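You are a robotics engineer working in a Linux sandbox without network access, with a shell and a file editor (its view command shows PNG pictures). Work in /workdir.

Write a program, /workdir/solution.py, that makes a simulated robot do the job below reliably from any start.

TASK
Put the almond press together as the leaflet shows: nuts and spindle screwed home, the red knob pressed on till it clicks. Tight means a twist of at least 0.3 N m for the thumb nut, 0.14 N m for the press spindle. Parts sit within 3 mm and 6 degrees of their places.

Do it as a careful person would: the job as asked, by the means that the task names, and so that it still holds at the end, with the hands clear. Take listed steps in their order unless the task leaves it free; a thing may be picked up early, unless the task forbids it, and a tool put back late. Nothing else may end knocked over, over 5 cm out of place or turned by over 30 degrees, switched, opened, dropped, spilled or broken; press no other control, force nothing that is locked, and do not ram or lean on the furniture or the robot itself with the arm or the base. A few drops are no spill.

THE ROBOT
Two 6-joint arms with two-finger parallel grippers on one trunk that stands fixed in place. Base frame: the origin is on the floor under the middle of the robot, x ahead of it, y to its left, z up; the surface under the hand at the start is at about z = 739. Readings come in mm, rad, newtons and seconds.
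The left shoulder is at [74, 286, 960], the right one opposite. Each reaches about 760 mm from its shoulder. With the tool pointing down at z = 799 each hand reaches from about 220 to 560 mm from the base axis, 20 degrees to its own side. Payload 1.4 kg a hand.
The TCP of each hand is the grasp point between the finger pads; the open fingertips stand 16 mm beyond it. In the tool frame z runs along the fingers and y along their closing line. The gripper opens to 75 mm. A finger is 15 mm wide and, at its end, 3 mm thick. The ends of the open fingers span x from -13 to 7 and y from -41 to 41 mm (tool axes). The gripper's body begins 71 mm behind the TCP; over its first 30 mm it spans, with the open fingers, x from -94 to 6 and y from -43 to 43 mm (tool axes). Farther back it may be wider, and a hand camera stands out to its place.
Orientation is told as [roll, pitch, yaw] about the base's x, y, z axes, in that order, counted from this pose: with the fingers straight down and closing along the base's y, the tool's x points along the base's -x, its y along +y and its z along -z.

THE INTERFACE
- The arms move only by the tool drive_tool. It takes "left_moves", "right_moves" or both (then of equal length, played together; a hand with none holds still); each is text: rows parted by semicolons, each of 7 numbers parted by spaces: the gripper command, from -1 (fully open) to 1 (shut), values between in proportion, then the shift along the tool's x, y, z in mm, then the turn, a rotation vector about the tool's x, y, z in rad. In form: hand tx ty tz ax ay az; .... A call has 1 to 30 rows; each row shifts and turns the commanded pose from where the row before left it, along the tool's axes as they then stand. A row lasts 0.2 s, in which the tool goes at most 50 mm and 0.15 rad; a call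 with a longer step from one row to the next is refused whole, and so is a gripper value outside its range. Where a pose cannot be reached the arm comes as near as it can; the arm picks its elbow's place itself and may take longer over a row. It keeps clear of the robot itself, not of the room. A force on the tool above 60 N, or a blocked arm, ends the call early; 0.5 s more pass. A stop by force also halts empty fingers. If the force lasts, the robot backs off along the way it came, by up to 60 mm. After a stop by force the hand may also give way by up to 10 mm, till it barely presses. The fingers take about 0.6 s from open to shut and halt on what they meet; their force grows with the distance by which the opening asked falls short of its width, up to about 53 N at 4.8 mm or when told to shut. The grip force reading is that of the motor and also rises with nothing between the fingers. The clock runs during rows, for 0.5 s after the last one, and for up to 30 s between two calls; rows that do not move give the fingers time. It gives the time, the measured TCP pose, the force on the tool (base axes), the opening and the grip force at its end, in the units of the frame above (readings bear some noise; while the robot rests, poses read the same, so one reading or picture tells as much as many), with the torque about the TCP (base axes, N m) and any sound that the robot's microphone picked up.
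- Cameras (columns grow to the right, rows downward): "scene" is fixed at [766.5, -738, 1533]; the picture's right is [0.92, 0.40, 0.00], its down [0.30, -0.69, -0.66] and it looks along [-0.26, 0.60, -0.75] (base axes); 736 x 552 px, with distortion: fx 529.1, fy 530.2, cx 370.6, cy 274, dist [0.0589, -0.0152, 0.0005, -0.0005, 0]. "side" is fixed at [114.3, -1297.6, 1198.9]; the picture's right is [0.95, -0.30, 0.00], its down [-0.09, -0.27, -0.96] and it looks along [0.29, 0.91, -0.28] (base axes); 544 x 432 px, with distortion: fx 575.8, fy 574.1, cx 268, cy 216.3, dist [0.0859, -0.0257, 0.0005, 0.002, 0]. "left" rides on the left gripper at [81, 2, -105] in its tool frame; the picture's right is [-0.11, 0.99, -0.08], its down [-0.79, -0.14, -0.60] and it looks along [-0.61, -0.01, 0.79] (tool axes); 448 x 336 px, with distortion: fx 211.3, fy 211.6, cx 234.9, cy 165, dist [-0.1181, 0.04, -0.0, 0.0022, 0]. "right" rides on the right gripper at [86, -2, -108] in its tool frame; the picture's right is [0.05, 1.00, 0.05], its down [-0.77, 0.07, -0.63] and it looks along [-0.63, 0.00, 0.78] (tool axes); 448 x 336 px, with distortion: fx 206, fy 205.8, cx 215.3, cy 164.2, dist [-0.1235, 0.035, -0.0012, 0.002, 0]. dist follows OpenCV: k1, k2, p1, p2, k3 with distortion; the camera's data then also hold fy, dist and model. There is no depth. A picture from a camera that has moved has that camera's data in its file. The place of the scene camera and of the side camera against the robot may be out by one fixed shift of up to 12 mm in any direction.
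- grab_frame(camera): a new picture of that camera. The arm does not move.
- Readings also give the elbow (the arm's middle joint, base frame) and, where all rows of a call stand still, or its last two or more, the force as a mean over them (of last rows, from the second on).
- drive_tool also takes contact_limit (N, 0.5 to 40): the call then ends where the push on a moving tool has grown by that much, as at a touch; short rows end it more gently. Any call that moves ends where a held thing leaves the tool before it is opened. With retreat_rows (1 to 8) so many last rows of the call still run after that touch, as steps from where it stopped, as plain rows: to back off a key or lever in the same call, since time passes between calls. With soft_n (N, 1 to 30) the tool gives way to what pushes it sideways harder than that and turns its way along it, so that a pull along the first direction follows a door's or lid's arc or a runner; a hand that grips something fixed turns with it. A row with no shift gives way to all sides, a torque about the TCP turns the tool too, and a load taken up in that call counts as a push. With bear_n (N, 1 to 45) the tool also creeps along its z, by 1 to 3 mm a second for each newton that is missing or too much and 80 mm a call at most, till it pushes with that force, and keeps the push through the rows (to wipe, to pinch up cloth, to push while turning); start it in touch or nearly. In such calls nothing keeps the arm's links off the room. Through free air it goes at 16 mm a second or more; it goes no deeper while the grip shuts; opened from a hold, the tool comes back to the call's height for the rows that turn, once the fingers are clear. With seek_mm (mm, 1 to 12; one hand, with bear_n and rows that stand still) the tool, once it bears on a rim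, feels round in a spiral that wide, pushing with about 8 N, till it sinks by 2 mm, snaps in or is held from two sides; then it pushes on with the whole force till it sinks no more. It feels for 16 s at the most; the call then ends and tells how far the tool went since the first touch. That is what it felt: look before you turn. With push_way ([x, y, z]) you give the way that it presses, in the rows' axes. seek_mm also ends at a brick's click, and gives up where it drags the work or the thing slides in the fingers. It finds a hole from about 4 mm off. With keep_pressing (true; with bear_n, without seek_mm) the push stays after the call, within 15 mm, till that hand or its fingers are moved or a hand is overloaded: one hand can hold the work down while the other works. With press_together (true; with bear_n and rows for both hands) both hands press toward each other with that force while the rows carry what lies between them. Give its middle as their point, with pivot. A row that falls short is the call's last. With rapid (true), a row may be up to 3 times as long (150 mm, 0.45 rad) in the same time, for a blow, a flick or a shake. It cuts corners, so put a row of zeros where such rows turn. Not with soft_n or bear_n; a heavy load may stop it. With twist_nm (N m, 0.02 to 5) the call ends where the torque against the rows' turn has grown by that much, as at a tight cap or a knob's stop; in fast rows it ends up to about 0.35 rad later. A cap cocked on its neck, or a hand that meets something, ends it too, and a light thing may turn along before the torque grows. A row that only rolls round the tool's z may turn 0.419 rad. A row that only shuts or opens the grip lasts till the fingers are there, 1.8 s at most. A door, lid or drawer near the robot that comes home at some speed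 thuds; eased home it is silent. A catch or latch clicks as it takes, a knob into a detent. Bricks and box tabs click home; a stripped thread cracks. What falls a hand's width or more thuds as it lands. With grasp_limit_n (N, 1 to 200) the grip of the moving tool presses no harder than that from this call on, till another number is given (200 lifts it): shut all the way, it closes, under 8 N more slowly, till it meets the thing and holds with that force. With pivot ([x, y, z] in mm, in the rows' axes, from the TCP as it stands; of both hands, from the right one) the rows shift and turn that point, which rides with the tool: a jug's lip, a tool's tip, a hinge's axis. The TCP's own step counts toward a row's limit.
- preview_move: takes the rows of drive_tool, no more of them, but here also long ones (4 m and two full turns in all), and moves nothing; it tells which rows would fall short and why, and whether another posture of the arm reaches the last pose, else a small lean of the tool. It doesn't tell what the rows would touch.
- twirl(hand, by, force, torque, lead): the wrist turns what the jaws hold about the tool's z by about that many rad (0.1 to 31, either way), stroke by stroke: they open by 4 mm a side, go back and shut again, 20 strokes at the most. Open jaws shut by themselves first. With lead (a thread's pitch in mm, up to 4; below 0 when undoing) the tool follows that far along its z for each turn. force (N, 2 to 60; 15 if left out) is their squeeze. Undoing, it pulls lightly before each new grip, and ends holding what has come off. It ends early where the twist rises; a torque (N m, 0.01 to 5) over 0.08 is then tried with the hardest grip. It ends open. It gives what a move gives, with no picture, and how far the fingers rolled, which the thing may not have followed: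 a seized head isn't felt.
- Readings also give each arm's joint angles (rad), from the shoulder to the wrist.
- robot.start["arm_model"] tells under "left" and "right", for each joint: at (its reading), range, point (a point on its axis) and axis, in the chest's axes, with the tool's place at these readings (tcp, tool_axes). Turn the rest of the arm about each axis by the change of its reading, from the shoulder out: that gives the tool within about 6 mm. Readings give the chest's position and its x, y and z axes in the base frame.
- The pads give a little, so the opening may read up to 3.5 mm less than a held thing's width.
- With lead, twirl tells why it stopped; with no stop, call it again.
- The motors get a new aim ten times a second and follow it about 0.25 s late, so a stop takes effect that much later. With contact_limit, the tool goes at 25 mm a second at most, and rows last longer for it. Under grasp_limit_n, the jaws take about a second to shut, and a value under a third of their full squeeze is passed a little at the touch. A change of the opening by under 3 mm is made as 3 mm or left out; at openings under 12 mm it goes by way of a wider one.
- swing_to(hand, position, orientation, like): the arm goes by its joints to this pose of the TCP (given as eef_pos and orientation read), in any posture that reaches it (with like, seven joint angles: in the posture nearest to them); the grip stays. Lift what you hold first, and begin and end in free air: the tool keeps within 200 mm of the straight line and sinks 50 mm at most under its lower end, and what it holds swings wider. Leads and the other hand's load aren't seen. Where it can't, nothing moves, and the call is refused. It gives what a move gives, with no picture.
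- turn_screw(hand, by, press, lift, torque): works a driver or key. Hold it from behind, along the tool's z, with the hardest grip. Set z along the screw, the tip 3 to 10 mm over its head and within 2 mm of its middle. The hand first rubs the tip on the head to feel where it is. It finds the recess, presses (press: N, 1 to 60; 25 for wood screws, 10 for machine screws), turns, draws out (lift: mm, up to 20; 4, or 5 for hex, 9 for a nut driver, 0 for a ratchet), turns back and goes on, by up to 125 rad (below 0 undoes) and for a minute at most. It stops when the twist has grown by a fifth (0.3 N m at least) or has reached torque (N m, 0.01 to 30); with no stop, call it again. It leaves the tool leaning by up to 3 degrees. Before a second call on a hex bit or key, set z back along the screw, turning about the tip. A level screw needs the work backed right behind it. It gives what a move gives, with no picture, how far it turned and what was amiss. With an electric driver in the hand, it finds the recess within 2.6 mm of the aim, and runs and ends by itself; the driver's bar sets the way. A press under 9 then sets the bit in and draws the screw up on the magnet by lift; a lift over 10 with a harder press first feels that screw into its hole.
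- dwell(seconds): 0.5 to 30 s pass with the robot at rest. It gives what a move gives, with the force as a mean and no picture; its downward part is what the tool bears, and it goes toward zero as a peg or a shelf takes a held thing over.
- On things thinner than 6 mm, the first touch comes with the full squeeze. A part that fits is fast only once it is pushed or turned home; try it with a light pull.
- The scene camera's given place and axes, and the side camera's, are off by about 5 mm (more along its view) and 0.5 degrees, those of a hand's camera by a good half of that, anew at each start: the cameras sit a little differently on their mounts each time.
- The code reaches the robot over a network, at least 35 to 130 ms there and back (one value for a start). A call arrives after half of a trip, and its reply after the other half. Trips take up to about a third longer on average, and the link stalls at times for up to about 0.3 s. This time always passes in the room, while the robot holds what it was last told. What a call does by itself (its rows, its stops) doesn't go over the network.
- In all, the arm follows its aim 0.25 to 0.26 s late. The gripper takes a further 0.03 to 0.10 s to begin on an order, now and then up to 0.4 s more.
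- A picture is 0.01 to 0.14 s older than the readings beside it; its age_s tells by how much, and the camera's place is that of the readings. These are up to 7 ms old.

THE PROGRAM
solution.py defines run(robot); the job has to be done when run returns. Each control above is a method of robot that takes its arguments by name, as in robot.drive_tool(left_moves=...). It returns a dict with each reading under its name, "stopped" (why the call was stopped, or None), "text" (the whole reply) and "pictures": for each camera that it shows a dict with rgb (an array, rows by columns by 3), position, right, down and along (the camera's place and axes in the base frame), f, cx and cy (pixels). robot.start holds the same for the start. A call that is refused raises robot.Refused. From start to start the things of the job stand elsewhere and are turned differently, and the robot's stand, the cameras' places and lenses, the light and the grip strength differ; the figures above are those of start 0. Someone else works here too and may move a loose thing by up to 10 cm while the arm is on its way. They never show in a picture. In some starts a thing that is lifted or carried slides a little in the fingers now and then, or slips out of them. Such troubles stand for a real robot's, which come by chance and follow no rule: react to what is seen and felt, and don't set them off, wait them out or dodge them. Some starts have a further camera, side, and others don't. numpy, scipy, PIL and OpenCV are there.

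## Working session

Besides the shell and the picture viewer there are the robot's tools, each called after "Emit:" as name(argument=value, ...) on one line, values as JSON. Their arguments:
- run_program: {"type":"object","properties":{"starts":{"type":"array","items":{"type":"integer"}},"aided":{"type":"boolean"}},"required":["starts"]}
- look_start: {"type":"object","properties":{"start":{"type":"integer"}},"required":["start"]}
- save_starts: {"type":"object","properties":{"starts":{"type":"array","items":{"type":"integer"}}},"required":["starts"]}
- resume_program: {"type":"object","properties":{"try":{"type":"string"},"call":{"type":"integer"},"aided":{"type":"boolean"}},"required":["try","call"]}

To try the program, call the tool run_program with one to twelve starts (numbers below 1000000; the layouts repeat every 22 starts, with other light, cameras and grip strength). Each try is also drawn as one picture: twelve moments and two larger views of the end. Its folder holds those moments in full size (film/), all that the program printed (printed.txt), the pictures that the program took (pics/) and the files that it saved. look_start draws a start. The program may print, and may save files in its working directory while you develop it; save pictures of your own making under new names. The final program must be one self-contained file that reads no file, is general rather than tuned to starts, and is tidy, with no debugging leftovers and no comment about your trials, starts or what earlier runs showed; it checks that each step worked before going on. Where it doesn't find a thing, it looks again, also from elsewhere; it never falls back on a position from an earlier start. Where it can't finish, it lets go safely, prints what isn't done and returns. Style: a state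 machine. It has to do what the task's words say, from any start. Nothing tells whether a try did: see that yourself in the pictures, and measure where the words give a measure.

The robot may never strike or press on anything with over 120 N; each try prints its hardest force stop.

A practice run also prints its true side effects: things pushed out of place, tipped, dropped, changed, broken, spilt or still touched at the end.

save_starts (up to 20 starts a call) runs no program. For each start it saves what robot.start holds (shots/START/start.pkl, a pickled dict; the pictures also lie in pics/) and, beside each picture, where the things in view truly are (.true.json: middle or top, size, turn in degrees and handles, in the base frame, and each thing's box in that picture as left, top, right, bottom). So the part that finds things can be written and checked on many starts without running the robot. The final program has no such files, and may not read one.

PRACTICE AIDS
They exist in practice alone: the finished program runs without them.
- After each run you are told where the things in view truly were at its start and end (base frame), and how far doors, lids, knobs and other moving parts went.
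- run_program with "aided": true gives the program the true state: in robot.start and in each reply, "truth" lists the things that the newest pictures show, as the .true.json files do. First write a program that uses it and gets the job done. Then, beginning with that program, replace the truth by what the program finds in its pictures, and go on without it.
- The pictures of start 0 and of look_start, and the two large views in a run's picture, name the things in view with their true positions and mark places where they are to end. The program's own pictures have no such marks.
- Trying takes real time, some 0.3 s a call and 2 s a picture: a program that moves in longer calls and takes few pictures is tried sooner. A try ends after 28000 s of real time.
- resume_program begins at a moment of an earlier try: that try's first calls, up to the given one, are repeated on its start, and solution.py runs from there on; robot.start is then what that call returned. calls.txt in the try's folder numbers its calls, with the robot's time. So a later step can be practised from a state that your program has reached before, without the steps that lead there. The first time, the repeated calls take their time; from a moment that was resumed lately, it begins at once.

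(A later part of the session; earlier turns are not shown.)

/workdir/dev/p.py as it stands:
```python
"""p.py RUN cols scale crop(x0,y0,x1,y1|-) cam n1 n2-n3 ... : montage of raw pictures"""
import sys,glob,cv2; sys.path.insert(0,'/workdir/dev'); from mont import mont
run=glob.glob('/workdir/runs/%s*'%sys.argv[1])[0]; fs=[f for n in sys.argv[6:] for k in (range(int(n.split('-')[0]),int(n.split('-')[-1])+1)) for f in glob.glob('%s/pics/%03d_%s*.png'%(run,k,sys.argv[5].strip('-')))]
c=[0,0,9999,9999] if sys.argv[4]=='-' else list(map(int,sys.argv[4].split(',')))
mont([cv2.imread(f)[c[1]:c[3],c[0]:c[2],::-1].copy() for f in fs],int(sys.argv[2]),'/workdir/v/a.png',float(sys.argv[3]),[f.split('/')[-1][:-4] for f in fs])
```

```bash
cd /workdir && python3 dev/p.py 056_start198 3 1.4 280,260,580,552 scene 504 515 524; cat src/90_job.py
```

```text
# ---------------------------------------------------------------- the job

# The leaflet's steps: the part, what it goes on, its place there, and how deep it goes in or over.
STEPS = [
    ("cup", "base", (0, RING_Y, SHELF_Z + 1.3), 3),
    ("strainer", "cup", (0, 0, 21.5), 14),
    ("pan", "base", (0, AXIS_Y, BLOCK_Z + 1.2), 7),
    ("sieve", "pan", (0, 0, 4.5), 12),
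    ("basket", "pan", (0, 0, 8), 8),
    ("ram", "basket", (0, 0, 0.5), 57),
    ("cap", "ram", (0, 0, 57), 8),
    *[("tube", "base", (x, AXIS_Y, BLOCK_Z + 1), 127.5) for x in (-ROD_X, ROD_X)],
    ("yoke", "base", (0, AXIS_Y, 172.7), 26.3),
    *[("nut", "base", (x, AXIS_Y, 193), 6) for x in (-ROD_X, ROD_X)],
    ("spindle", "yoke", (0, 0, -10.3), 30),
    ("knob", "spindle", (0, 0, 70.3), 9.3)]
PATIENCE = 70  # states that may pass without a step being ticked off


class Job:
    """The state machine. Each state is a method that does its step, checks it and returns the next state."""

    def __init__(self, robot):
        self.world = world = World(robot)
        self.seats = [Seat(world, *step) for step in STEPS]
        self.state, self.patience = self.look_round, PATIENCE
        self.site = self.thing = self.plan = self.stopover = self.trouble = None
        self.cameras, self.stuck, self.failures = [], [], 0
        self.leeway = 1.6  # mm by which the cap may seem to be off the spindle's axis

    def step(self):
        self.patience -= 1
        try:
            self.state = self.state() if self.patience > 0 else self.stand_back()
        except Exception as trouble:  # whatever went wrong, the hands must not be left as they are
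            self.state, self.trouble = self.recover, trouble

    def part(self):
        """The part for the leaflet's next step."""
        return next(thing for thing in self.world.all(self.seats[0].kind) if thing.seat in (None, self.seats[0]))

    def look_round(self):
        world = self.world
        for arm in world.arms.values():
            arm.take_over()
        for stray in (0.0, 0.3, 0.3):
            survey(world, stray)
            if not missing(world):
                return self.make_room
        return self.look_closer

    def look_closer(self):
        for thing in missing(self.world):
            scour(self.world, thing)
        for thing in (self.world.the("base"), self.part()):
            if not thing.found:
                self.trouble = f"the {thing.kind} is not to be seen"
                return self.stand_back
        return self.make_room

    def make_room(self):
        """Clears the base's way to where the hands can work on it."""
        world, base = self.world, self.world.the("base")
        if not (base.found and self.part().found):
            return self.look_round
        self.site, in_way = choose_site(world, self.stuck)
        for self.thing in in_way:
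            relay = plan_relay(world, Grips(world, self.thing), self.site)
            if relay:
                self.plan, self.stopover = relay
                return self.take
        if in_way:
            self.stuck += in_way
            return self.make_room
        return self.draw_base if norm(self.site[:3, 3] - base.at) > 0 else self.choose

    def draw_base(self):
        self.thing = self.world.the("base")
        drag(self.world, self.site)
        return self.make_room

    def choose(self):
        """Decides how the next part gets to its seat: at once, by a stopover, or after something has been shifted."""
        world, seat, self.thing = self.world, self.seats[0], self.part()
        ways = Grips(world, self.thing)
        self.plan, self.stopover = ways.plan(ways.fitting(seat)), None
        if self.plan:
            return self.take
        relay = plan_relay(world, ways, self.site, seat)
        neighbour = None if ways.plan() else hindrance(world, self.thing)
        if neighbour:
            relay = plan_relay(world, Grips(world, neighbour), self.site)
        if not relay:
            self.plan = best_pull(world, ways)
            return self.pull
        self.thing, (self.plan, self.stopover) = neighbour or self.thing, relay
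        return self.take

    def pull(self):
        draw_in(self.world, self.thing, self.plan)
        return self.make_room

    def take(self):
        make_way(self.plan.arm)
        self.failures = 0
        if not pick(self.plan, self.thing):
            return self.make_room
        return self.fit if self.stopover is None else self.put_aside

    def put_aside(self):
        arm = self.plan.arm
        set_down(arm, spare_places(arm) if self.failures else self.stopover @ grips(self.thing)[1])
        return self.make_room

    def fit(self):
        base = self.world.the("base")
        if not still_there(self.world, "scene", base):
            search(self.world, base)
        fitting = Fitting(self.plan.arm, self.seats[0])
        fitting.approach()
        fitting.enter()
        fitting.lower()
        if self.thing.kind in PAN_PLAY:
            fitting.centre()
        fitting.release()
        self.cameras = fitting.cameras
        return self.check

    def check(self):
        """Sees whether the part sits right. One that is ajar, or a cap off the spindle's axis, is taken up again."""
        thing, cameras, self.cameras = self.thing, self.cameras, []
        if not inspect(self.world, thing, cameras):
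            thing.seat = None
            return self.locate
        if not thing.seat.holds(thing):
            return self.make_room
        if thing.kind == "cap" and norm(thing.seat.off_axis(thing)) > self.leeway:
            self.leeway += 0.3
            return self.make_room
        return self.screw if thing.kind in THREADED else self.press if thing.kind == "knob" else self.tick_off

    def screw(self):
        screwing = Screwing(self.world, self.thing)
        thread, strokes = screwing.thread, screwing.thread.travel / screwing.advance
        screwing.come()
        for count in range(int(1.5 * strokes) + 4):
            if screwing.left() > (0.3 if count < strokes - 1 else 1.5) and count < 1.5 * strokes:
                screwing.stroke()
            elif screwing.tighten() > thread.tight + 0.06 and screwing.left() < 2.5:
                withdraw(screwing.arm, 35)
                return self.tick_off
        raise Trouble(f"the {self.thing.kind} does not get tight")

    def press(self):
        if not press_on(self.world, self.thing):
            raise Trouble("the knob has not clicked")
        return self.tick_off

    def tick_off(self):
        self.seats.pop(0)
        self.world.heard, self.world.whim, self.patience, self.thing = "", 0.0, PATIENCE, None
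        return self.glance_round if self.seats else self.stand_back

    def glance_round(self):
        glance(self.world)
        return self.make_room

    def recover(self):
        """Gets the hands into free air. A part that is still held gets a second try, and then a new grip."""
        self.failures += 1
        self.world.whim += 0.7
        self.stuck.clear()
        for arm in self.world.arms.values():
            back_off(arm)
        if any(arm.held for arm in self.world.arms.values()):
            return self.fit if self.stopover is None and self.failures < 2 else self.put_aside
        return self.make_room if not self.thing else self.check if self.thing.seat else self.locate

    def locate(self):
        """Finds a thing that may have got anywhere, its own seat included."""
        thing, seat = self.thing, self.seats[0]
        if thing is self.part() and thing.parent is self.world.table and norm((thing.at - seat.pose()[:3, 3])[:2]) < 15:
            seat.take(thing)
            return self.check
        search(self.world, thing)
        return self.make_room

    def stand_back(self):
        """Sets down what is still held, gets both hands clear and tells what is left undone."""
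        arms = list(self.world.arms.values())
        for arm in arms * 3:
                back_off(arm)
                if arm.held:
                    set_down(arm, spare_places(arm))
        for arm in arms:
                make_way(arm)
        if self.seats:
            print(f"Not fitted: {', '.join(seat.kind for seat in self.seats)}. Last trouble: {self.trouble}.")


def run(robot):
    job = Job(robot)
    while job.state:
        job.step()
```

View /workdir/v/a.png

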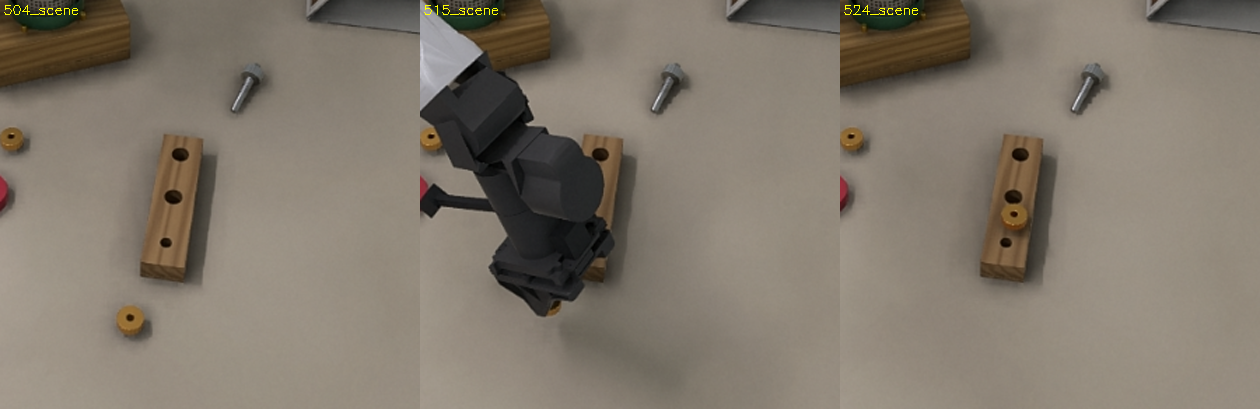

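```bash
cd /workdir && cat src/40_arm.py src/55_routes.py
```

```text
# ---------------------------------------------------------------- the arms

class Trouble(Exception):
    """A step did not go as planned."""


class Slip(Trouble):
    """The jaws have lost their hold."""


WIDE_OPEN, HARDEST = 75.0, 200.0
ROW_TIME = 0.2
STIFFNESS = np.array([80.0, 80.0, 80.0, 10.0, 10.0, 10.0])  # N m per rad
FRICTION = np.array([7, 6, 4, 20, 18, 16]) * 1e-3  # rad by which a moving joint trails its aim
FRICTION_PER_NM = np.array([0, 2.7, 2.7, 12, 12, 0]) * 1e-3

# How an arm truly stands against its readings: rows of six numbers, with their spreads.
MOUNT, OFFSET, FLEX, PLAY, SLACK = range(5)
ARM_ERRORS = np.array([[0, 0, -3, 0, -0.014, 0], [0] * 6, [0, 0, 0, 0.012, 0.012, 0],
                       [0.003, 0, 0, 0.001, 0.003, 0.002], [0] * 6])
ARM_SIGMAS = np.array([[10, 3, 4, 0.004, 0.006, 0], [0.01, 0.01, 0.01, 0.04, 0.03, 0.04],
                       [0, 0.001, 0.001, 0.008, 0.008, 0], [0.001, 0, 0, 0.001, 0.001, 0.001],
                       [0.002, 0.002, 0.003, 0.004, 0.003, 0.003]])

# Balls (x, y, z, radius) that cover a finger, y counted outward from its pad, and the rest of the hand.
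FINGER_BALLS = np.array([
    (5.5, 1.5, 13.5, 2), (-5, 1.5, 13.5, 2), (0, 1.5, 13.5, 2), (5.5, 2, 5, 2.5), (-3, 2, 5, 2.5), (-12.5, 2, 5, 2.5),
    (5, 3, -5, 3), (-8, 3, -5, 3), (-22, 3, -5, 3), (4, 4, -15, 4), (-13, 4, -15, 4), (-31, 4, -15, 4),
    (2, 6, -27, 6), (-18, 6, -27, 6), (-41, 6, -27, 6), (-1, 9, -40, 9), (-26, 9, -40, 9), (-54, 9, -40, 9),
    (-3, 12, -56, 13), (-26, 12, -56, 13), (-48, 12, -56, 13), (-68, 12, -58, 13), (-87, 12, -61, 13)], float)
HAND_BALLS = np.array([
    *[(x, y, -82, 20) for x in (-11, -44, -77) for y in (-30, 0, 30)],
    *[(-44, 0, z, 34) for z in (-115, -145, -175)], *[(x, 0, -116, 10) for x in (5, 25, 45, 65)]], float)


def eased(count):
    """Shares of a way, one for each row, that set out and arrive gently."""
    return (1 - np.cos(PI * np.arange(1, count + 1) / count)) / 2


def senses_along(start, path):
    """Which way each joint has to be pulled: before it sets out, and then at each point of the path."""
    senses = np.zeros((len(path) + 1, 6))
    for row, goal in zip(senses[1:], path):
        moves = abs(goal - start) > 7e-4
        row[:] = np.sign(goal - start) * moves
        start = np.where(moves, goal, start)
    for rows in (senses[::-1], senses):
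        for before, row in zip(rows, rows[1:]):
            row[:] = np.where(row == 0, before, row)
    return senses


class Arm(Estimate):
    """One arm. Its methods speak of true poses and joint angles, and allow for the joints' friction."""

    def __init__(self, world, side, reply):
        super().__init__(world.belief, ARM_ERRORS, ARM_SIGMAS.ravel())
        self.world, self.side = world, side
        self.motor = self.angles_in(reply)
        self.lash = np.zeros(6)
        self.extra_lag = np.zeros((2, 6))
        self.aim, self.adrift = None, False
        self.asked, self.opening = WIDE_OPEN, reply[f"{side}_opening"]
        self.held, self.slipped = None, False
        self.load, self.push = 0.0, np.zeros(6)
        self.lens = Picture(side, reply["pictures"][side])
        bracket = inv(forward(side, self.motor)[0]) @ self.lens.told
        self.camera = Frame(world.belief, self, bracket, [3, 3, 3, 0.005, 0.005, 0.005])

    # ---- where it is

    def angles_in(self, reply):
        q = np.array(reply[f"{self.side}_joint angles"], float)[[0, 1, 3, 4, 5, 6]] - [0, 0, 0, 0, PI / 2, 0]
        if self.side == "left":
            q[[0, 4, 5]] *= -1
        axes = Rotation.from_euler("xyz", reply[f"{self.side}_orientation"]).as_matrix() @ FINGERS_DOWN
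        weights = np.repeat([0.007, 1.3], 3)
        J = weights[:, None] * jacobian(self.side, q)
        miss = weights * gap(forward(self.side, q)[0], pose(axes, reply[f"{self.side}_eef_pos"]))
        return q + np.linalg.solve(J.T @ J + np.eye(6), J.T @ miss)

    def read(self, reply):
        motor = self.angles_in(reply)
        moved, self.motor = motor - self.motor, motor
        self.lash = np.clip(self.lash + moved / 0.003, -1, 1)
        keep = np.ones((5, 6))
        keep[SLACK] = math.exp(-norm(moved) / 0.5)
        self.value = self.value * keep
        self.loosen((ARM_SIGMAS * np.sqrt(1 - keep ** 2)).ravel(), keep.ravel())
        self.opening = reply[f"{self.side}_opening"]

    def correct(self, error):
        self.value = self.value + error.reshape(5, 6)

    def bias(self, q):
        return self.value[OFFSET] + self.value[FLEX] * own_weight(self.side, q) + self.value[SLACK]

    @property
    def q(self):
        return self.motor + self.bias(self.motor) - self.value[PLAY] * self.lash

    @property
    def mount(self):
        return nudge(pose(p=SHOULDER[self.side]), self.value[MOUNT]) @ pose(p=-SHOULDER[self.side])

    @property
    def T(self):
        return self.tool_at(self.q)

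    def tool_at(self, q):
        return self.mount @ forward(self.side, q)[0]

    def solve(self, T):
        """Joint angles for tool poses; nan where they are out of reach."""
        q = inverse(self.side, inv(self.mount) @ T)
        motor = q - self.value[OFFSET]
        return np.where(((motor > JOINT_LOW) & (motor < JOINT_HIGH)).all(-1, keepdims=True), q, np.nan)

    def twists(self):
        _, points, axes = forward(self.side, self.q)
        joints = turn_twists(apply(self.mount, points), axes)
        return self.link(np.hstack([pose_twists(np.eye(3), SHOULDER[self.side]), joints,
                                    joints * own_weight(self.side, self.motor), -joints * self.lash, joints]))

    def bodies(self, q=None):
        """The two fingers, then the rest of the arm, as they stand or at other joint angles."""
        T, points, axes = forward(self.side, self.q if q is None else q)
        T, (_, shoulder, elbow, wrist, knuckle, _) = self.mount @ T, apply(self.mount, points)
        crook = elbow + 58 * np.cross(unit(wrist - elbow), axes[2])
        limbs = ((knuckle, knuckle - 88 * axes[4], 32), (wrist - 35 * axes[3], wrist + 35 * axes[3], 34),
                 (crook, wrist, 30), (elbow - 45 * axes[2], elbow + 45 * axes[2], 45), (shoulder, elbow, 34))
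        return [*(Body(FINGERS[s], T @ shift(y=s * self.opening / 2)) for s in (-1, 1)), Body(PALM, T),
                Body(HAND_CAMERA, T @ self.camera.value), *(limb(*ends) for ends in limbs)]

    def camera_ball(self):
        return [*apply(self.camera.value, [0, 0, -12]), 19]

    def balls(self, q, opening):
        """Middles (n, m, 3) and radii (m) of balls that cover the arm at joint angles (n, 6) and one or n openings."""
        T, points, axes = forward(self.side, q)
        hand = np.vstack([FINGER_BALLS * [1, -1, 1, 1], FINGER_BALLS, HAND_BALLS, self.camera_ball()])
        parting = np.outer(np.repeat([-0.5, 0.5, 0], [len(FINGER_BALLS)] * 2 + [len(HAND_BALLS) + 1]), [0, 1, 0])
        _, shoulder, elbow, wrist, knuckle, _ = points.swapaxes(0, 1)
        crook = elbow + 58 * np.cross(unit(wrist - elbow), axes[:, 2])
        limbs = [knuckle - 58 * axes[:, 4], *np.linspace(wrist, crook, 7), *np.linspace(elbow, shoulder, 7)[:4]]
        middles = np.concatenate([apply(T, hand[:, :3] + np.multiply.outer(opening, parting)), np.stack(limbs, 1)], 1)
        return apply(self.mount, middles), np.concatenate([hand[:, 3], np.full(len(limbs), 44.0)])

    # ---- moving it

    def give(self, q, wrench):
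        """How far the aims have to lead for the TCP to exert a force (N) and a torque (N m)."""
        return jacobian(self.side, q).T @ (np.repeat([1e-3, 1.0], 3) * wrench) / STIFFNESS

    def lead(self, q, sense):
        """How far the aims have to lead for the joints to move in these senses."""
        band = FRICTION + FRICTION_PER_NM * abs(own_weight(self.side, q))
        learnt = (self.extra_lag[0] * (1 - sense) + self.extra_lag[1] * (1 + sense)) / 2
        return sense * band + learnt + self.give(q, np.array([0, 0, self.load, 0, 0, 0]))

    def take_over(self):
        """Sets the aim, which rows only shift, to where the arm stands. Close to the robot's body that has to wait."""
        T = forward(self.side, np.clip(self.motor, JOINT_LOW, JOINT_HIGH))[0]
        self.aim, self.push, self.adrift, self.world.mover = inverse(self.side, T), np.zeros(6), True, self
        orientation = Rotation.from_matrix(T[:3, :3] @ FINGERS_DOWN).as_euler("xyz")
        with contextlib.suppress(Trouble):
            self.world.call("swing_to", hand=self.side, position=T[:3, 3].tolist(), orientation=orientation.tolist())
            self.adrift = False

    def rows(self, aims):
        """Each row's text and the aim at its end."""
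        last, before = self.aim, forward(self.side, self.aim)[0]
        for aim in aims:
            whole = gap(before, forward(self.side, aim)[0])
            for q in np.linspace(last, aim, 2 + int(max(norm(whole[:3]) / 45, norm(whole[3:]) / 0.135)))[1:]:
                after = forward(self.side, q)[0]
                numbers = [1 - 2 * self.asked / WIDE_OPEN, *gap(np.eye(4), inv(before) @ after)]
                yield " ".join(f"{number:.6f}" for number in numbers), q
                before = after
            last = aim

    def send(self, aims, **options):
        rows = list(self.rows(np.clip(aims, JOINT_LOW - 0.015, JOINT_HIGH + 0.015)))
        for first in range(0, len(rows), 30):
            texts, ends = zip(*rows[first:first + 30])
            reply = self.world.call("drive_tool", **{f"{self.side}_moves": "; ".join(texts)}, **options)
            self.aim = ends[-1]
            if reply["stopped"] or ("out of reach" in reply["text"] and not options):
                why = reply["stopped"] or "out of reach"
                self.slipped = "left the tool" in why
                self.take_over()
                raise (Slip if self.slipped else Trouble)(f"the {self.side} arm stopped: {why}")

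    def follow(self, path, settle=2, wrench=None, touching=False):
        """Moves through joint angles, one a row, and builds up `wrench` along the way."""
        if self.world.mover is not self:  # what the other arm did may have reset this one's aim
            self.take_over()
        play = self.value[PLAY]
        links = np.vstack([self.motor - play * self.lash, path - self.bias(path - self.value[OFFSET])])
        senses = senses_along(links[0], links[1:])
        motors = links + play * np.where(senses == 0, self.lash, senses)
        aims = [motor + self.lead(motor, sense) for motor, sense in zip(motors, senses)]
        pushes = np.linspace(self.push, np.zeros(6) if wrench is None else wrench, len(aims))
        aims, self.push = [aim + self.give(aim, push) for aim, push in zip(aims, pushes)], pushes[-1]
        before = self.motor
        self.send(aims + aims[-1:] * settle)
        turned = np.where(senses[-1] > 0, links[-1] - links.min(0), links.max(0) - links[-1]) > 0.008
        self.lash = np.where(turned & (senses[0] != senses[-1]), senses[-1], self.lash)
        if self.adrift:
            self.take_over()
        elif wrench is None and not touching:
            self.learn(motors[-1] - self.motor, senses[-1], turned | ((self.motor - before) * senses[-1] > 0.0015))

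    def learn(self, short, sense, moved):
        """Notes by how much the joints fell short; one that has not budged needs a little more yet."""
        if abs(short).max() > 0.07:
            self.take_over()
            raise Trouble(f"the {self.side} arm is held back")
        change = np.where(moved, 0.7 * short, sense * 0.0025)
        self.extra_lag = np.clip(self.extra_lag + change * [sense < 0, sense > 0], -0.03, 0.03)

    def line(self, T, speed):
        """Joint angles along the straight way to T, at about `speed` mm/s."""
        start = self.T
        way = gap(start, T)
        count = max(2, math.ceil(max(norm(way[:3]), 200 * norm(way[3:])) / (speed * ROW_TIME)))
        return self.through([nudge(start, share * way) for share in eased(count)])

    def through(self, poses):
        path = self.solve(np.array(poses))
        if np.isnan(path[-1]).any():
            raise Trouble(f"the {self.side} arm does not reach there")
        return path[~np.isnan(path[:, 0])]

    def move(self, T, speed=60.0, within=None):
        """Goes straight to T, and mends what is left till the TCP is `within` so many mm, or not much more."""
        self.follow(self.line(T, speed), settle=3 if within else 1)
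        for more in (0, 0, 0.3, 0.6, 1.5, 1.5, 2, 2.5, 3) if within else ():
            left = gap(self.T, T)
            if max(norm(left[:3]), norm(left[3:]) / 0.012) < within + more:
                break
            self.follow(self.line(T, 15.0), settle=3)

    def pinpoint(self, T, spot):
        """Joint angles that put a spot of the tool's frame where it lies at the tool pose T.

        The turret and the elbow, which move in jerks, stay as they are.
        """
        q, free, asked = self.q, [1, 3, 4, 5], [0, 1, 2, 5]
        for _ in range(3):
            now = self.tool_at(q) @ pose(p=spot)
            _, points, axes = forward(self.side, q)
            J = turn_twists(apply(self.mount, points) - now[:3, 3], axes)[asked][:, free] * [[1], [1], [1], [80]]
            miss = gap(now, T @ pose(p=spot))[asked] * [1, 1, 1, 80]
            q[free] += np.linalg.solve(J.T @ J + 200 * np.eye(4), J.T @ miss)
        return q

    def turn_joints(self, goal, rows, **options):
        self.follow(np.linspace(self.q, goal, rows + 1)[1:], **options)

    def reach(self, points):
        """Level distance from the shoulder."""
        return norm(np.asarray(points)[..., :2] - self.mount[:2, 3] - SHOULDER[self.side] @ self.mount[:2, :3].T)

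    def shut(self, squeeze):
        self.asked, self.slipped = 0.0, False
        self.send([self.aim] * 3, grasp_limit_n=squeeze)

    def open(self, opening):
        """Opening from a hold may reset the robot's aim."""
        self.asked = min(opening, WIDE_OPEN)
        self.send([self.aim] * 2, grasp_limit_n=HARDEST)
        self.take_over()

    def relax(self):
        """Takes all push off the joints."""
        self.push = np.zeros(6)
        self.send(np.linspace(self.aim, self.motor + self.lead(self.motor, np.zeros(6)), 5)[1:])


def limb(a, b, radius):
    along = unit(b - a)
    return Body([Round(FINGER, radius, 0, norm(b - a))], pose(swing(UP, along), a))
# ---------------------------------------------------------------- getting about

class Space:
    """What one arm has to keep clear of, now or (`alone`) once the other has made way."""

    def __init__(self, arm, but=(), extra=(), alone=False):
        world, other = arm.world, arm.world.other(arm)
        self.arm, self.level = arm, world.level
        things = [thing.body() for thing in world.known() if thing not in but and thing is not arm.held]
        if not world.the("base").found:  # it may stand anywhere about its last place
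            things.append(Body([Round(WOOD, 220, 0, 220)], world.the("base").T))
        self.berths = {**dict.fromkeys([*things, *world.walls, *extra], 0), STAND: 12,
                       **dict.fromkeys(other.bodies(parked(other) if alone else None), 25)}

    def gaps(self, middles, radii, table=True):
        """For each set of balls, its least distance to anything, up to 40 mm."""
        gaps = np.minimum(middles[..., 2] - table * self.level, radii + 40)
        for body, berth in self.berths.items():
            near = norm(middles - body.middle) < body.extent + berth + gaps
            if near.any():
                gaps[near] = np.minimum(gaps[near], body.distance(middles[near]) - berth)
        return (gaps - radii).min(-1)

    def clearance(self, path, opening=None):
        """The same for the arm, with what it holds, at each of some joint angles."""
        arm = self.arm
        gaps = self.gaps(*arm.balls(path, arm.opening if opening is None else opening))
        if arm.held:
            cargo = arm.held.body(arm.held.value).skin()
            gaps = np.minimum(gaps, self.gaps(apply(arm.tool_at(path), cargo), np.zeros(len(cargo))))
        return gaps


def roomy(arm, q):
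    """Whether joint angles leave some room to their limits."""
    motor = q - arm.value[OFFSET]
    return ((motor > JOINT_LOW + [0.06, 0.06, 0.14, 0.06, 0.06, 0.08]) & (motor < JOINT_HIGH - 0.06)).all(-1)


def tucked(bearing_out, roll=0.0):
    """Joint angles with the hand drawn in, high above everything on the table."""
    return np.array([bearing_out, -0.3, 1.78, 1.3, 0.0, roll])


def raised(q, by):
    return np.clip(q + by * np.array([0, -1, 0.35, 0.65, 0, 0]), JOINT_LOW + 0.05, JOINT_HIGH - 0.05)


def paced(side, corners):
    """A path through joint angles, one point for each row, and how far (mm) the hand has come at each."""
    fine = np.vstack([np.linspace(a, b, 12) for a, b in zip(corners, corners[1:])])
    T, points, _ = forward(side, fine)
    turning = norm(np.diff(T[:, :3, :3], axis=0).reshape(-1, 9)) / math.sqrt(2)
    steps = np.max([norm(np.diff(T[:, :3, 3], axis=0)), norm(np.diff(points[:, 3], axis=0)), 250 * turning,
                    250 * abs(np.diff(fine, axis=0)).max(1)], axis=0)
    lengths = np.concatenate([[0], np.cumsum(steps)])
    come = lengths[-1] * eased(3 + int(lengths[-1] / 21))
    return np.column_stack([np.interp(come, lengths, joint) for joint in fine.T]), come


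def route(arm, goal, margin=25.0):
    """The shortest path found to some joint angles that keeps clear, or None."""
    space, start, rng = Space(arm), arm.q, arm.world.rng

    def ways_out(q):
        lifts = [[raised(q, by)] for by in (0.12, 0.25, 0.45, 0.7)]
        return [[], *lifts, *(lift + [tucked(q[0], q[5])] for lift in [[], lifts[1]])]

    ways = [[start, *out, *back[::-1], goal] for out in ways_out(start) for back in ways_out(goal)]
    ways.sort(key=lambda way: norm(np.diff(way, axis=0) * [2, 2, 1.5, 1, 1, 0.3]).sum())
    for _ in range(80):
        corners = [raised(q + rng.normal(0, 0.2, 6), rng.uniform(0, 0.7)) for q in (start, goal)]
        ways.append([start, *corners, goal])
    first, last = space.clearance(np.array([start, goal]))
    best, least_lack = None, 12.0
    for way in ways:
        path, come = paced(arm.side, way)
        gaps = space.clearance(path)
        lack = (np.minimum(margin, np.minimum(first + 0.2 * come, last + 0.2 * (come[-1] - come))) - gaps).max()
        if lack < least_lack and gaps.min() > min(first - 1, last - 1, 6):
            best, least_lack = path, lack
            if lack < 2:
                break
    return best


def travel(arm, goal):
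    if abs(goal - arm.q).max() > 0.015:
        path = route(arm, goal)
        if path is None:
            raise Trouble(f"no clear way for the {arm.side} arm")
        arm.follow(path)


def parked(arm, outward=0.6):
    """Joint angles with the hand drawn in, and the arm turned `outward` as far as the walls let it."""
    goals = np.array([tucked(angle * np.sign(SHOULDER[arm.side][1])) for angle in np.linspace(-0.2, outward, 5)])
    middles, radii = arm.balls(goals, WIDE_OPEN)
    free = [all((wall.distance(balls) > radii + 70).all() for wall in arm.world.walls) for balls in middles]
    return goals[max(sum(free) - 1, 0)]


def tuck(arm, outward=0.6):
    goal = parked(arm, outward)
    if abs(goal - arm.q).max() > 0.08:
        travel(arm, goal)


def make_way(arm):
    """Gets the other arm out of this one's way, if need be after this one has got out of the other's."""
    try:
        tuck(arm.world.other(arm))
    except Trouble:
        tuck(arm)
        tuck(arm.world.other(arm))
```

```bash
cd /workdir; cat src/60_finding.py
```

```text
# ---------------------------------------------------------------- finding things

CELL = 5.0
CELLS = np.stack(np.meshgrid(np.arange(80, 950, CELL), np.arange(-950, 850, CELL), indexing="ij"), -1)
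TABLE_WIDTH, TABLE_DEPTH = 1300.0, 700.0
TONE_WEIGHTS = np.float32([1, 3, 2])
CORE = (abs(CELLS - [480, -50]) < [200, 480]).all(-1)

# For each kind, the boldest and largest first: the height and the half sides (or the radius) of the patch that it
# makes when seen from above, and the bearings to try it at.
ALL_ROUND = np.arange(24) * PI / 12
PATCHES = {
    "knob": (10, [27], [0]), "pan": (12, [46], ALL_ROUND[::3]), "yoke": (10, [94, 16], ALL_ROUND[:12]),
    "base": (45, [118, 118], ALL_ROUND), "leaflet": (0, [215, 70], np.radians(np.arange(-99, -80, 3))),
    "strainer": (18, [27], [0]), "holder": (20, [92, 28], ALL_ROUND[:12]), "tube": (0, [], [0]),
    "ram": (12, [33], [0]), "nut": (10, [14], [0]), "cap": (8, [16], [0]), "sieve": (3, [38], [0]),
    "basket": (30, [65], [0]), "cup": (20, [36], [0]), "spindle": (10, [40, 13], ALL_ROUND)}
BOLD = ("knob", "pan", "yoke", "base", "strainer", "nut")
CRISPNESS = {"leaflet": -1, "base": -0.05, "cap": 0.2, "knob": 0.1, "pan": 0.1, "sieve": 0.12, "basket": 0.06}
SPINDLE_LYING = shift(z=10.7) @ pose(ry(math.radians(81.7))) @ shift(z=-40)
HOLDER_SEATS = [(x, 0, 4.8) for x in (-62.7, 0, 62.7)]


class View:
    """A picture with the readings that belong to it, for searching the table."""

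    def __init__(self, world, camera):
        self.world, self.reply, self.picture = world, world.reply, world.picture(camera)
        self.settled = camera == "scene"
        self.fix()

    def fix(self):
        """Takes the camera's pose as now believed, and tells the picture's tones from the table's."""
        self.camera, self.robot = self.world.cameras[self.picture.camera].T, self.world.robot_bodies()
        tones = np.log(self.picture.rgb) @ OPPONENT.T
        self.busy = cv2.GaussianBlur(norm(np.float32(self.picture.slopes(1.0)[..., ::3])), (0, 0), 1.5)
        pixels, shows = self.cells(0)
        core = shows & CORE
        u, v = (pixels[core] if core.sum() > 100 else pixels[shows]).astype(int).T
        plain = self.busy[v, u] <= np.median(self.busy[v, u])
        self.tones = tones - np.median(tones[v[plain], u[plain]], axis=0)

    def screens(self):
        return self.robot + [thing.body() for thing in self.world.known()]

    def cells(self, height):
        """Where the cells of a level plane show in the picture, and which do so apart from all that is known."""
        picture = self.picture
        points = np.dstack([CELLS, np.full(CELLS.shape[:2], self.world.level + height)])
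        pixels = np.ascontiguousarray(picture.project(apply(inv(self.camera), points)), np.float32)
        grid = np.stack(np.meshgrid(*(np.arange(2, n + 3, 5) for n in picture.size)), -1)
        ranges = cast(self.screens(), self.camera[:3, 3], picture.rays(grid) @ self.camera[:3, :3].T, -9.0)[0]
        u, v = (np.clip(pixels, 0, picture.size - 1) // 5).astype(int).transpose(2, 0, 1)
        return pixels, picture.within(pixels, 2) & (ranges > 1e5).reshape(grid.shape[:2])[v, u]

    def oddness(self):
        """For each pixel, how unlike the bare table it is (0 to 1)."""
        return np.minimum(np.maximum(self.busy / 0.25, norm(self.tones * TONE_WEIGHTS)), 1)

    def likeness(self, kind):
        """For each pixel, how much it looks like a kind of thing (0 to 1)."""
        tone = np.float32(TONES[SHAPES[kind][0].stuff])
        if kind == "spindle":
            return np.minimum(np.log(self.picture.sheen.rgb[..., 0]), 1)
        if norm(tone) < 0.55:
            return self.oddness()
        share = self.tones @ tone / (tone @ tone)
        astray = norm(self.tones - share[..., None] * tone) / (0.25 + 0.5 * norm(self.tones))
        return np.clip(1.3 * share, 0, 1) * np.exp(-astray ** 2)


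def overhead(views, height, measure):
    """A measure of the views' pixels, as a mean over the cells of a level plane, and which cells were seen."""
    total, count = np.zeros((2, *CELLS.shape[:2]), np.float32)
    for view in views:
        pixels, shows = view.cells(height)
        total += shows * cv2.remap(measure(view), pixels, None, cv2.INTER_LINEAR)
        count += shows
    return total / np.maximum(count, 1), count > 0


class Top:
    """The table's top, from the straight steps in tone that its near edge and its ends make."""

    def __init__(self, views):
        oddness, seen = overhead(views, 0, View.oddness)
        tones = (overhead(views, 0, lambda view: view.tones @ weights)[0] for weights in np.diag(TONE_WEIGHTS))
        blurred = [ndimage.gaussian_filter(cells, 1.5) for cells in (1.0 * seen, *tones)]
        slopes = np.array(np.gradient(blurred[1:] / (blurred[0] + 1e-3), axis=(1, 2))) * ndimage.binary_erosion(seen)
        places = np.arange(-1100, 1100, CELL)

        def rises(across, chosen, slope_across, slope_along):
            edges = np.clip((slope_across - 2 * slope_along) / 0.03, 0, 1)
            edge, odd, count = (np.histogram(across[chosen], places, weights=cells[chosen])[0]
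                                for cells in (edges, oddness, 1.0 * seen))
            outer, inner = (np.mean([np.roll(odd / np.maximum(count, 1), -k) for k in steps], axis=0)
                            for steps in (range(1, 4), range(-9, -2)))
            return edge * (0.25 + np.maximum(outer - 1.5 * inner, 0))

        fits = []
        for yaw in np.radians(np.arange(-30, 31)):
            u, v = np.moveaxis(CELLS @ rz(yaw)[:2, :2], -1, 0)
            slope_u, slope_v = norm(np.einsum("dcxy,de->exyc", slopes, rz(yaw)[:2, :2]))
            near_rises = rises(-u, abs(v - v[CORE].mean()) < 550, slope_u, slope_v) * (abs(places[1:] + 220) < 120)
            near = -places[near_rises.argmax()]
            left, right = (rises(s * v, abs(u - near - 250) < 230, slope_v, slope_u) for s in (1, -1))
            widths = places[1:, None] + places[1:]
            ends = (left[:, None] + right) * (abs(widths - TABLE_WIDTH) < 0.05 * TABLE_WIDTH)
            i, j = np.unravel_index(ends.argmax(), ends.shape)
            fits.append((near_rises.max() + ends.max(), yaw, near, places[i], -places[j]))
        _, self.yaw, self.near, self.left, self.right = max(fits)

    def walls(self):
        """What may stand beyond the table's ends and its back."""
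        back, high = self.near + TABLE_DEPTH, (0, 2000)
        spans = (((0, back), (self.left, self.left + 200)), ((self.near, back), (self.right - 250, self.right - 50)),
                 ((back, back + 200), (self.right, self.left)))
        return [Body([box(TABLE, *span, high, False)], pose(rz(self.yaw))) for span in spans]

    def inside(self, points):
        """How far points lie within the top's edges."""
        u, v = np.moveaxis(np.asarray(points)[..., :2] @ rz(self.yaw)[:2, :2], -1, 0)
        return np.min([u - self.near, self.near + TABLE_DEPTH - u, self.left - v, v - self.right], axis=0)


def resting(kind):
    return SPINDLE_LYING if kind == "spindle" else np.eye(4)


def likely_poses(world, views, kind):
    """Poses on the table at which a patch of this kind's colour and size stands out most."""
    height, halves, yaws = PATCHES[kind]
    motley = kind == "base" and any(part.seat for part in world.things)
    like, seen = overhead(views, height, View.oddness if motley else lambda view: view.likeness(kind))
    n = round(norm(halves) / CELL) + 6
    around = CELL * np.stack(np.mgrid[-n:n + 1, -n:n + 1], -1)
    in_patch = shift(y={"leaflet": -50, "base": -10}.get(kind, 0)) @ resting(kind)
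    margins = np.minimum(world.top.inside(CELLS), world.top.inside(CELLS + 80 * heading(world.top.yaw)[:2]))
    on_top = margins > (5 if kind == "spindle" else -25)  # the grey floor beyond the edge looks like steel
    if motley:  # a press that is half built has not got far from where it was last seen
        on_top &= norm(CELLS - world.the(kind).at[:2]) < 160
    if kind == "leaflet":
        on_top, yaws = (world.top.inside(CELLS) > 100) & (world.top.inside(CELLS - [450, 0]) > 0), yaws + world.top.yaw
    for yaw in yaws:
        local = around @ rz(yaw)[:2, :2]
        beyond = norm(around) - halves if len(halves) == 1 else (abs(local) - halves).max(-1)
        inner, outer = np.float32(beyond <= 1), np.float32((beyond > 1) & (beyond < 27))
        if kind == "leaflet":
            outer *= local[..., 1] < -20
        like_in, like_out, seen_in, seen_out = (cv2.filter2D(np.float32(cells), -1, kernel / kernel.sum())
                                                for cells in (like, seen) for kernel in (inner, outer))
        merit = on_top * (like_in / (seen_in + 0.3) - (like_out + 0.02) / (seen_out + 0.05))
        for _ in range(8 if len(yaws) == 1 else 1 if kind in ("leaflet", "holder") else 3):
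            spot = CELLS[np.unravel_index(merit.argmax(), merit.shape)]
            yield merit.max(), pose(rz(yaw), [*spot, world.level]) @ in_patch
            merit[norm(CELLS - spot) < 35] = 0


class Guess:
    """A pose at which a thing might be, and how well the views bear it out."""

    def __init__(self, thing, T, views, patch=0.0, size=None):
        self.thing, self.T, self.views, self.patch, self.merit = thing, T, views, patch, 0.0
        self.size = size or thing.scale.value[0]

    def outlines(self, view):
        """What ought to show in a view of the thing, and of the bold parts that are fitted on it."""
        own = Body(SHAPES[self.thing.kind], self.T, self.size)
        if not view.picture.within(view.picture.project(apply(inv(view.camera), own.middle)), -0.5 * own.extent):
            return []
        fitted = {part.body(self.T @ part.value): part.kind for part in view.world.things if part.parent is self.thing}
        outlines = [Outline(view.picture, view.camera, body, view.known + [b for b in (own, *fitted) if b is not body])
                    for body in (own, *fitted) if body is own or fitted[body] in BOLD]
        return [outline for outline in outlines if outline.border.sum() >= 6]

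    def best_views(self, count):
        worth = {view: sum(o.border.sum() * o.shown ** 2 for o in self.outlines(view)) for view in self.views}
        return sorted(filter(worth.get, worth), key=worth.get, reverse=True)[:count]

    def improve(self, views, across, turn, growth, rng):
        """Takes the pose and size nearby that fit some views best."""
        self.views, self.merit = views, 0.0
        outlines = [outline for view in views for outline in self.outlines(view)]
        if outlines:
            sigmas = np.array([across, across, 0, 0, 0, turn, growth])
            modes = np.diag(sigmas)[:, sigmas > 0]
            motions = [np.dstack([outline.motion(self.T[:3, 3]), outline.growth(self.T[:3, 3])]) @ modes
                       for outline in outlines]
            drawn = best_draw(outlines, motions, rng)
            self.T, self.size = nudge(self.T, modes[:6] @ drawn), self.size * (1 + modes[6] @ drawn)
            weights = np.array([outline.shown ** 2 for outline in outlines])
            merits = [outline.merit(motion @ drawn) for outline, motion in zip(outlines, motions)]
            self.merit = weights @ merits / (weights.sum() + 0.2) + 0.3 * self.patch
        return self


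def find(world, thing, views, least):
    """Looks for a thing all over the table, and notes where it is if a guess has at `least` this merit."""
    rng, holder = world.rng, world.the("holder")
    turn, growth = (0.015, 0.04) if thing.kind == "leaflet" else (0.06 * (len(PATCHES[thing.kind][2]) > 1), 0)
    if thing.kind == "tube":
        likely, doubt = [(0.5, holder.point(*seat)) for seat in HOLDER_SEATS if holder.found], 2
    else:
        likely, doubt = list(likely_poses(world, views, thing.kind)), 16 if turn else 7
    likely = [(patch, T) for patch, T in likely if patch > 0.03 and not overlaps(world, thing, T, -8)]
    likely = [(patch, T) for patch, T in likely if patch > 0.3 * max(patch for patch, _ in likely)]
    if not turn and thing.kind != "tube":
        likely += [(patch, pose(p=16 * heading(k * PI / 2)) @ T) for patch, T in likely[:2] for k in range(4)]
    if thing.kind == "basket":  # its height smears its patch
        likely += [(patch, pose(p=32 * heading(k * PI / 4)) @ T) for patch, T in likely[:4] for k in range(8)]
    if thing.kind in ("yoke", "holder", "leaflet"):
        boldest = sorted(likely, key=lambda pair: -pair[0])[:2]
        likely += [(patch, T @ shift(along)) for patch, T in boldest for along in (-90, -60, -30, 30, 60, 90)]
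    if world.top.inside(thing.at) > 0:  # it may lie where it was last seen after all
        last = thing.T @ inv(resting(thing.kind))
        likely.append((0.1, pose(rz(bearing(last[:, 0])), [*last[:2, 3], world.level]) @ resting(thing.kind)))
    for view in views:
        view.known = view.screens()
    guesses, chosen = [], {}
    for patch, T in likely:
        cell = tuple(thing.body(T).middle[:2] // 60)
        if cell not in chosen:
            chosen[cell] = Guess(thing, T, views).best_views(6)
        guess = Guess(thing, T, views, patch).improve(chosen[cell][:2], doubt, 1.5 * turn, growth, rng)
        guesses.append((guess, chosen[cell]))
    guesses = sorted((pair for pair in guesses if not overlaps(world, thing, pair[0].T)), key=lambda p: -p[0].merit)
    thing.hunches = [thing.body(guess.T).middle for guess, _ in guesses]
    guesses = [guess.improve(shown, 2 + 100 * growth, turn / 3, growth / 2, rng) for guess, shown in guesses[:5]]
    best = max(guesses, key=lambda guess: guess.merit, default=None)
    if best and thing.kind == "leaflet":
        best = slide_along(world, best)
    if best and thing.kind == "pan":
        best = turn_spout(world, best)
    if best and best.merit >= least + CRISPNESS.get(thing.kind, 0):
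        thing.put(world.table, best.T, flat(60, turn))
        thing.found, thing.scale.value = True, np.array([best.size])
    return thing.found


def slide_along(world, best):
    """Tries the leaflet all along its foot and at several sizes, since its pictures' frames look like its edges."""
    def worth(guess):
        body = Body(SHAPES["leaflet"], guess.T, guess.size)
        return guess.merit - 0.15 * any(other.body().distance(body.skin()).min() < -8 for other in world.known())

    for step in (30, 22, 30, 14):
        guesses = [Guess(best.thing, best.T @ shift(k * step), best.views, best.patch, size)
                   for k in range(-6, 7) for size in (0.94, 1, 1.06)]
        best = max(best, *(guess.improve(guess.views, 8, 0.025, 0.015, world.rng) for guess in guesses), key=worth)
    return best


def turn_spout(world, best):
    """Tries the pan's spout all the way round, since some views hide it."""
    guesses = [Guess(best.thing, T, best.views, best.patch) for T in best.T @ spins(36)]
    return max((guess.improve(guess.views, 2, 0.05, 0, world.rng) for guess in guesses), key=lambda guess: guess.merit)


def overlaps(world, thing, T, room=-2.0):
    body = thing.body(T)
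    points = body.middle[None] if thing.kind in ("tube", "leaflet") else np.vstack([body.middle, body.skin()])
    others = [other.body() for other in world.known() if (thing.kind, other.kind) != ("holder", "tube")]
    return any(other.distance(points).min() < room or norm(other.middle - body.middle) < 25 for other in others)


def calibrate(world, views):
    """Fits the known things to the views, which tells how the cameras and the arms truly stand.

    Returns each thing's qualities of fit.
    """
    now, record = world.reply, collections.defaultdict(list)
    if any(view.settled for view in views if view.picture.camera != "scene"):
        world.belief.fade()  # the same pictures must not count twice
    for view in views:
        world.read(view.reply)
        arm = world.arms.get(view.picture.camera)
        if arm:
            world.fit(view.picture, [Finger(arm, s) for s in (-1, 1)])
        before = world.belief.save()
        qualities = world.anchor(view.picture, roam=0 if view.settled else np.inf)
        weights = [3 if thing.kind == "base" else 1 for thing in qualities]
        if np.dot(weights, [quality - 0.5 for quality in qualities.values()]) < 0.6:
            world.belief.restore(before)
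        else:
            view.settled = True
            for thing, quality in qualities.items():
                record[thing].append(quality)
    for view in views:
        world.read(view.reply)
        view.fix()
    world.read(now)
    return record


def weed(world, views):
    """Forgets the loose things that the views do not bear out."""
    for thing, qualities in calibrate(world, views).items():
        if thing.parent is world.table and np.mean(qualities) < 0.36:
            thing.found = False


def missing(world, kinds=tuple(PATCHES)):
    return [thing for kind in kinds for thing in world.all(kind) if not thing.found]


def make_out(world, views):
    """Finds the bold things in the fixed camera's views, sets the other views by them, and finds the rest."""
    def richness(view):
        shown = sum(Outline(view.picture, view.camera, thing.body(), view.robot).shown for thing in world.known())
        return shown + 100 * (view.picture.camera == "scene")

    for cameras, kinds, least in (("scene", BOLD, 0.42), ("scene left right", PATCHES, 0.36),
                                  ("scene left right", PATCHES, 0.26)):
        if missing(world, kinds):
            world.top = Top([view for view in views if view.picture.camera != "side"])
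            world.walls = world.top.walls()
            for nut in world.all("nut"):
                nut.found &= world.the("yoke").found  # the yoke's boss looks like a nut
            for thing in missing(world, kinds):
                find(world, thing, [view for view in views if view.picture.camera in cameras], least)
            weed(world, sorted(views, key=richness, reverse=True))
            if cameras == "scene" and world.the("pan").parent is world.table:
                world.the("pan").found = False  # one viewpoint does not tell how it is turned
```

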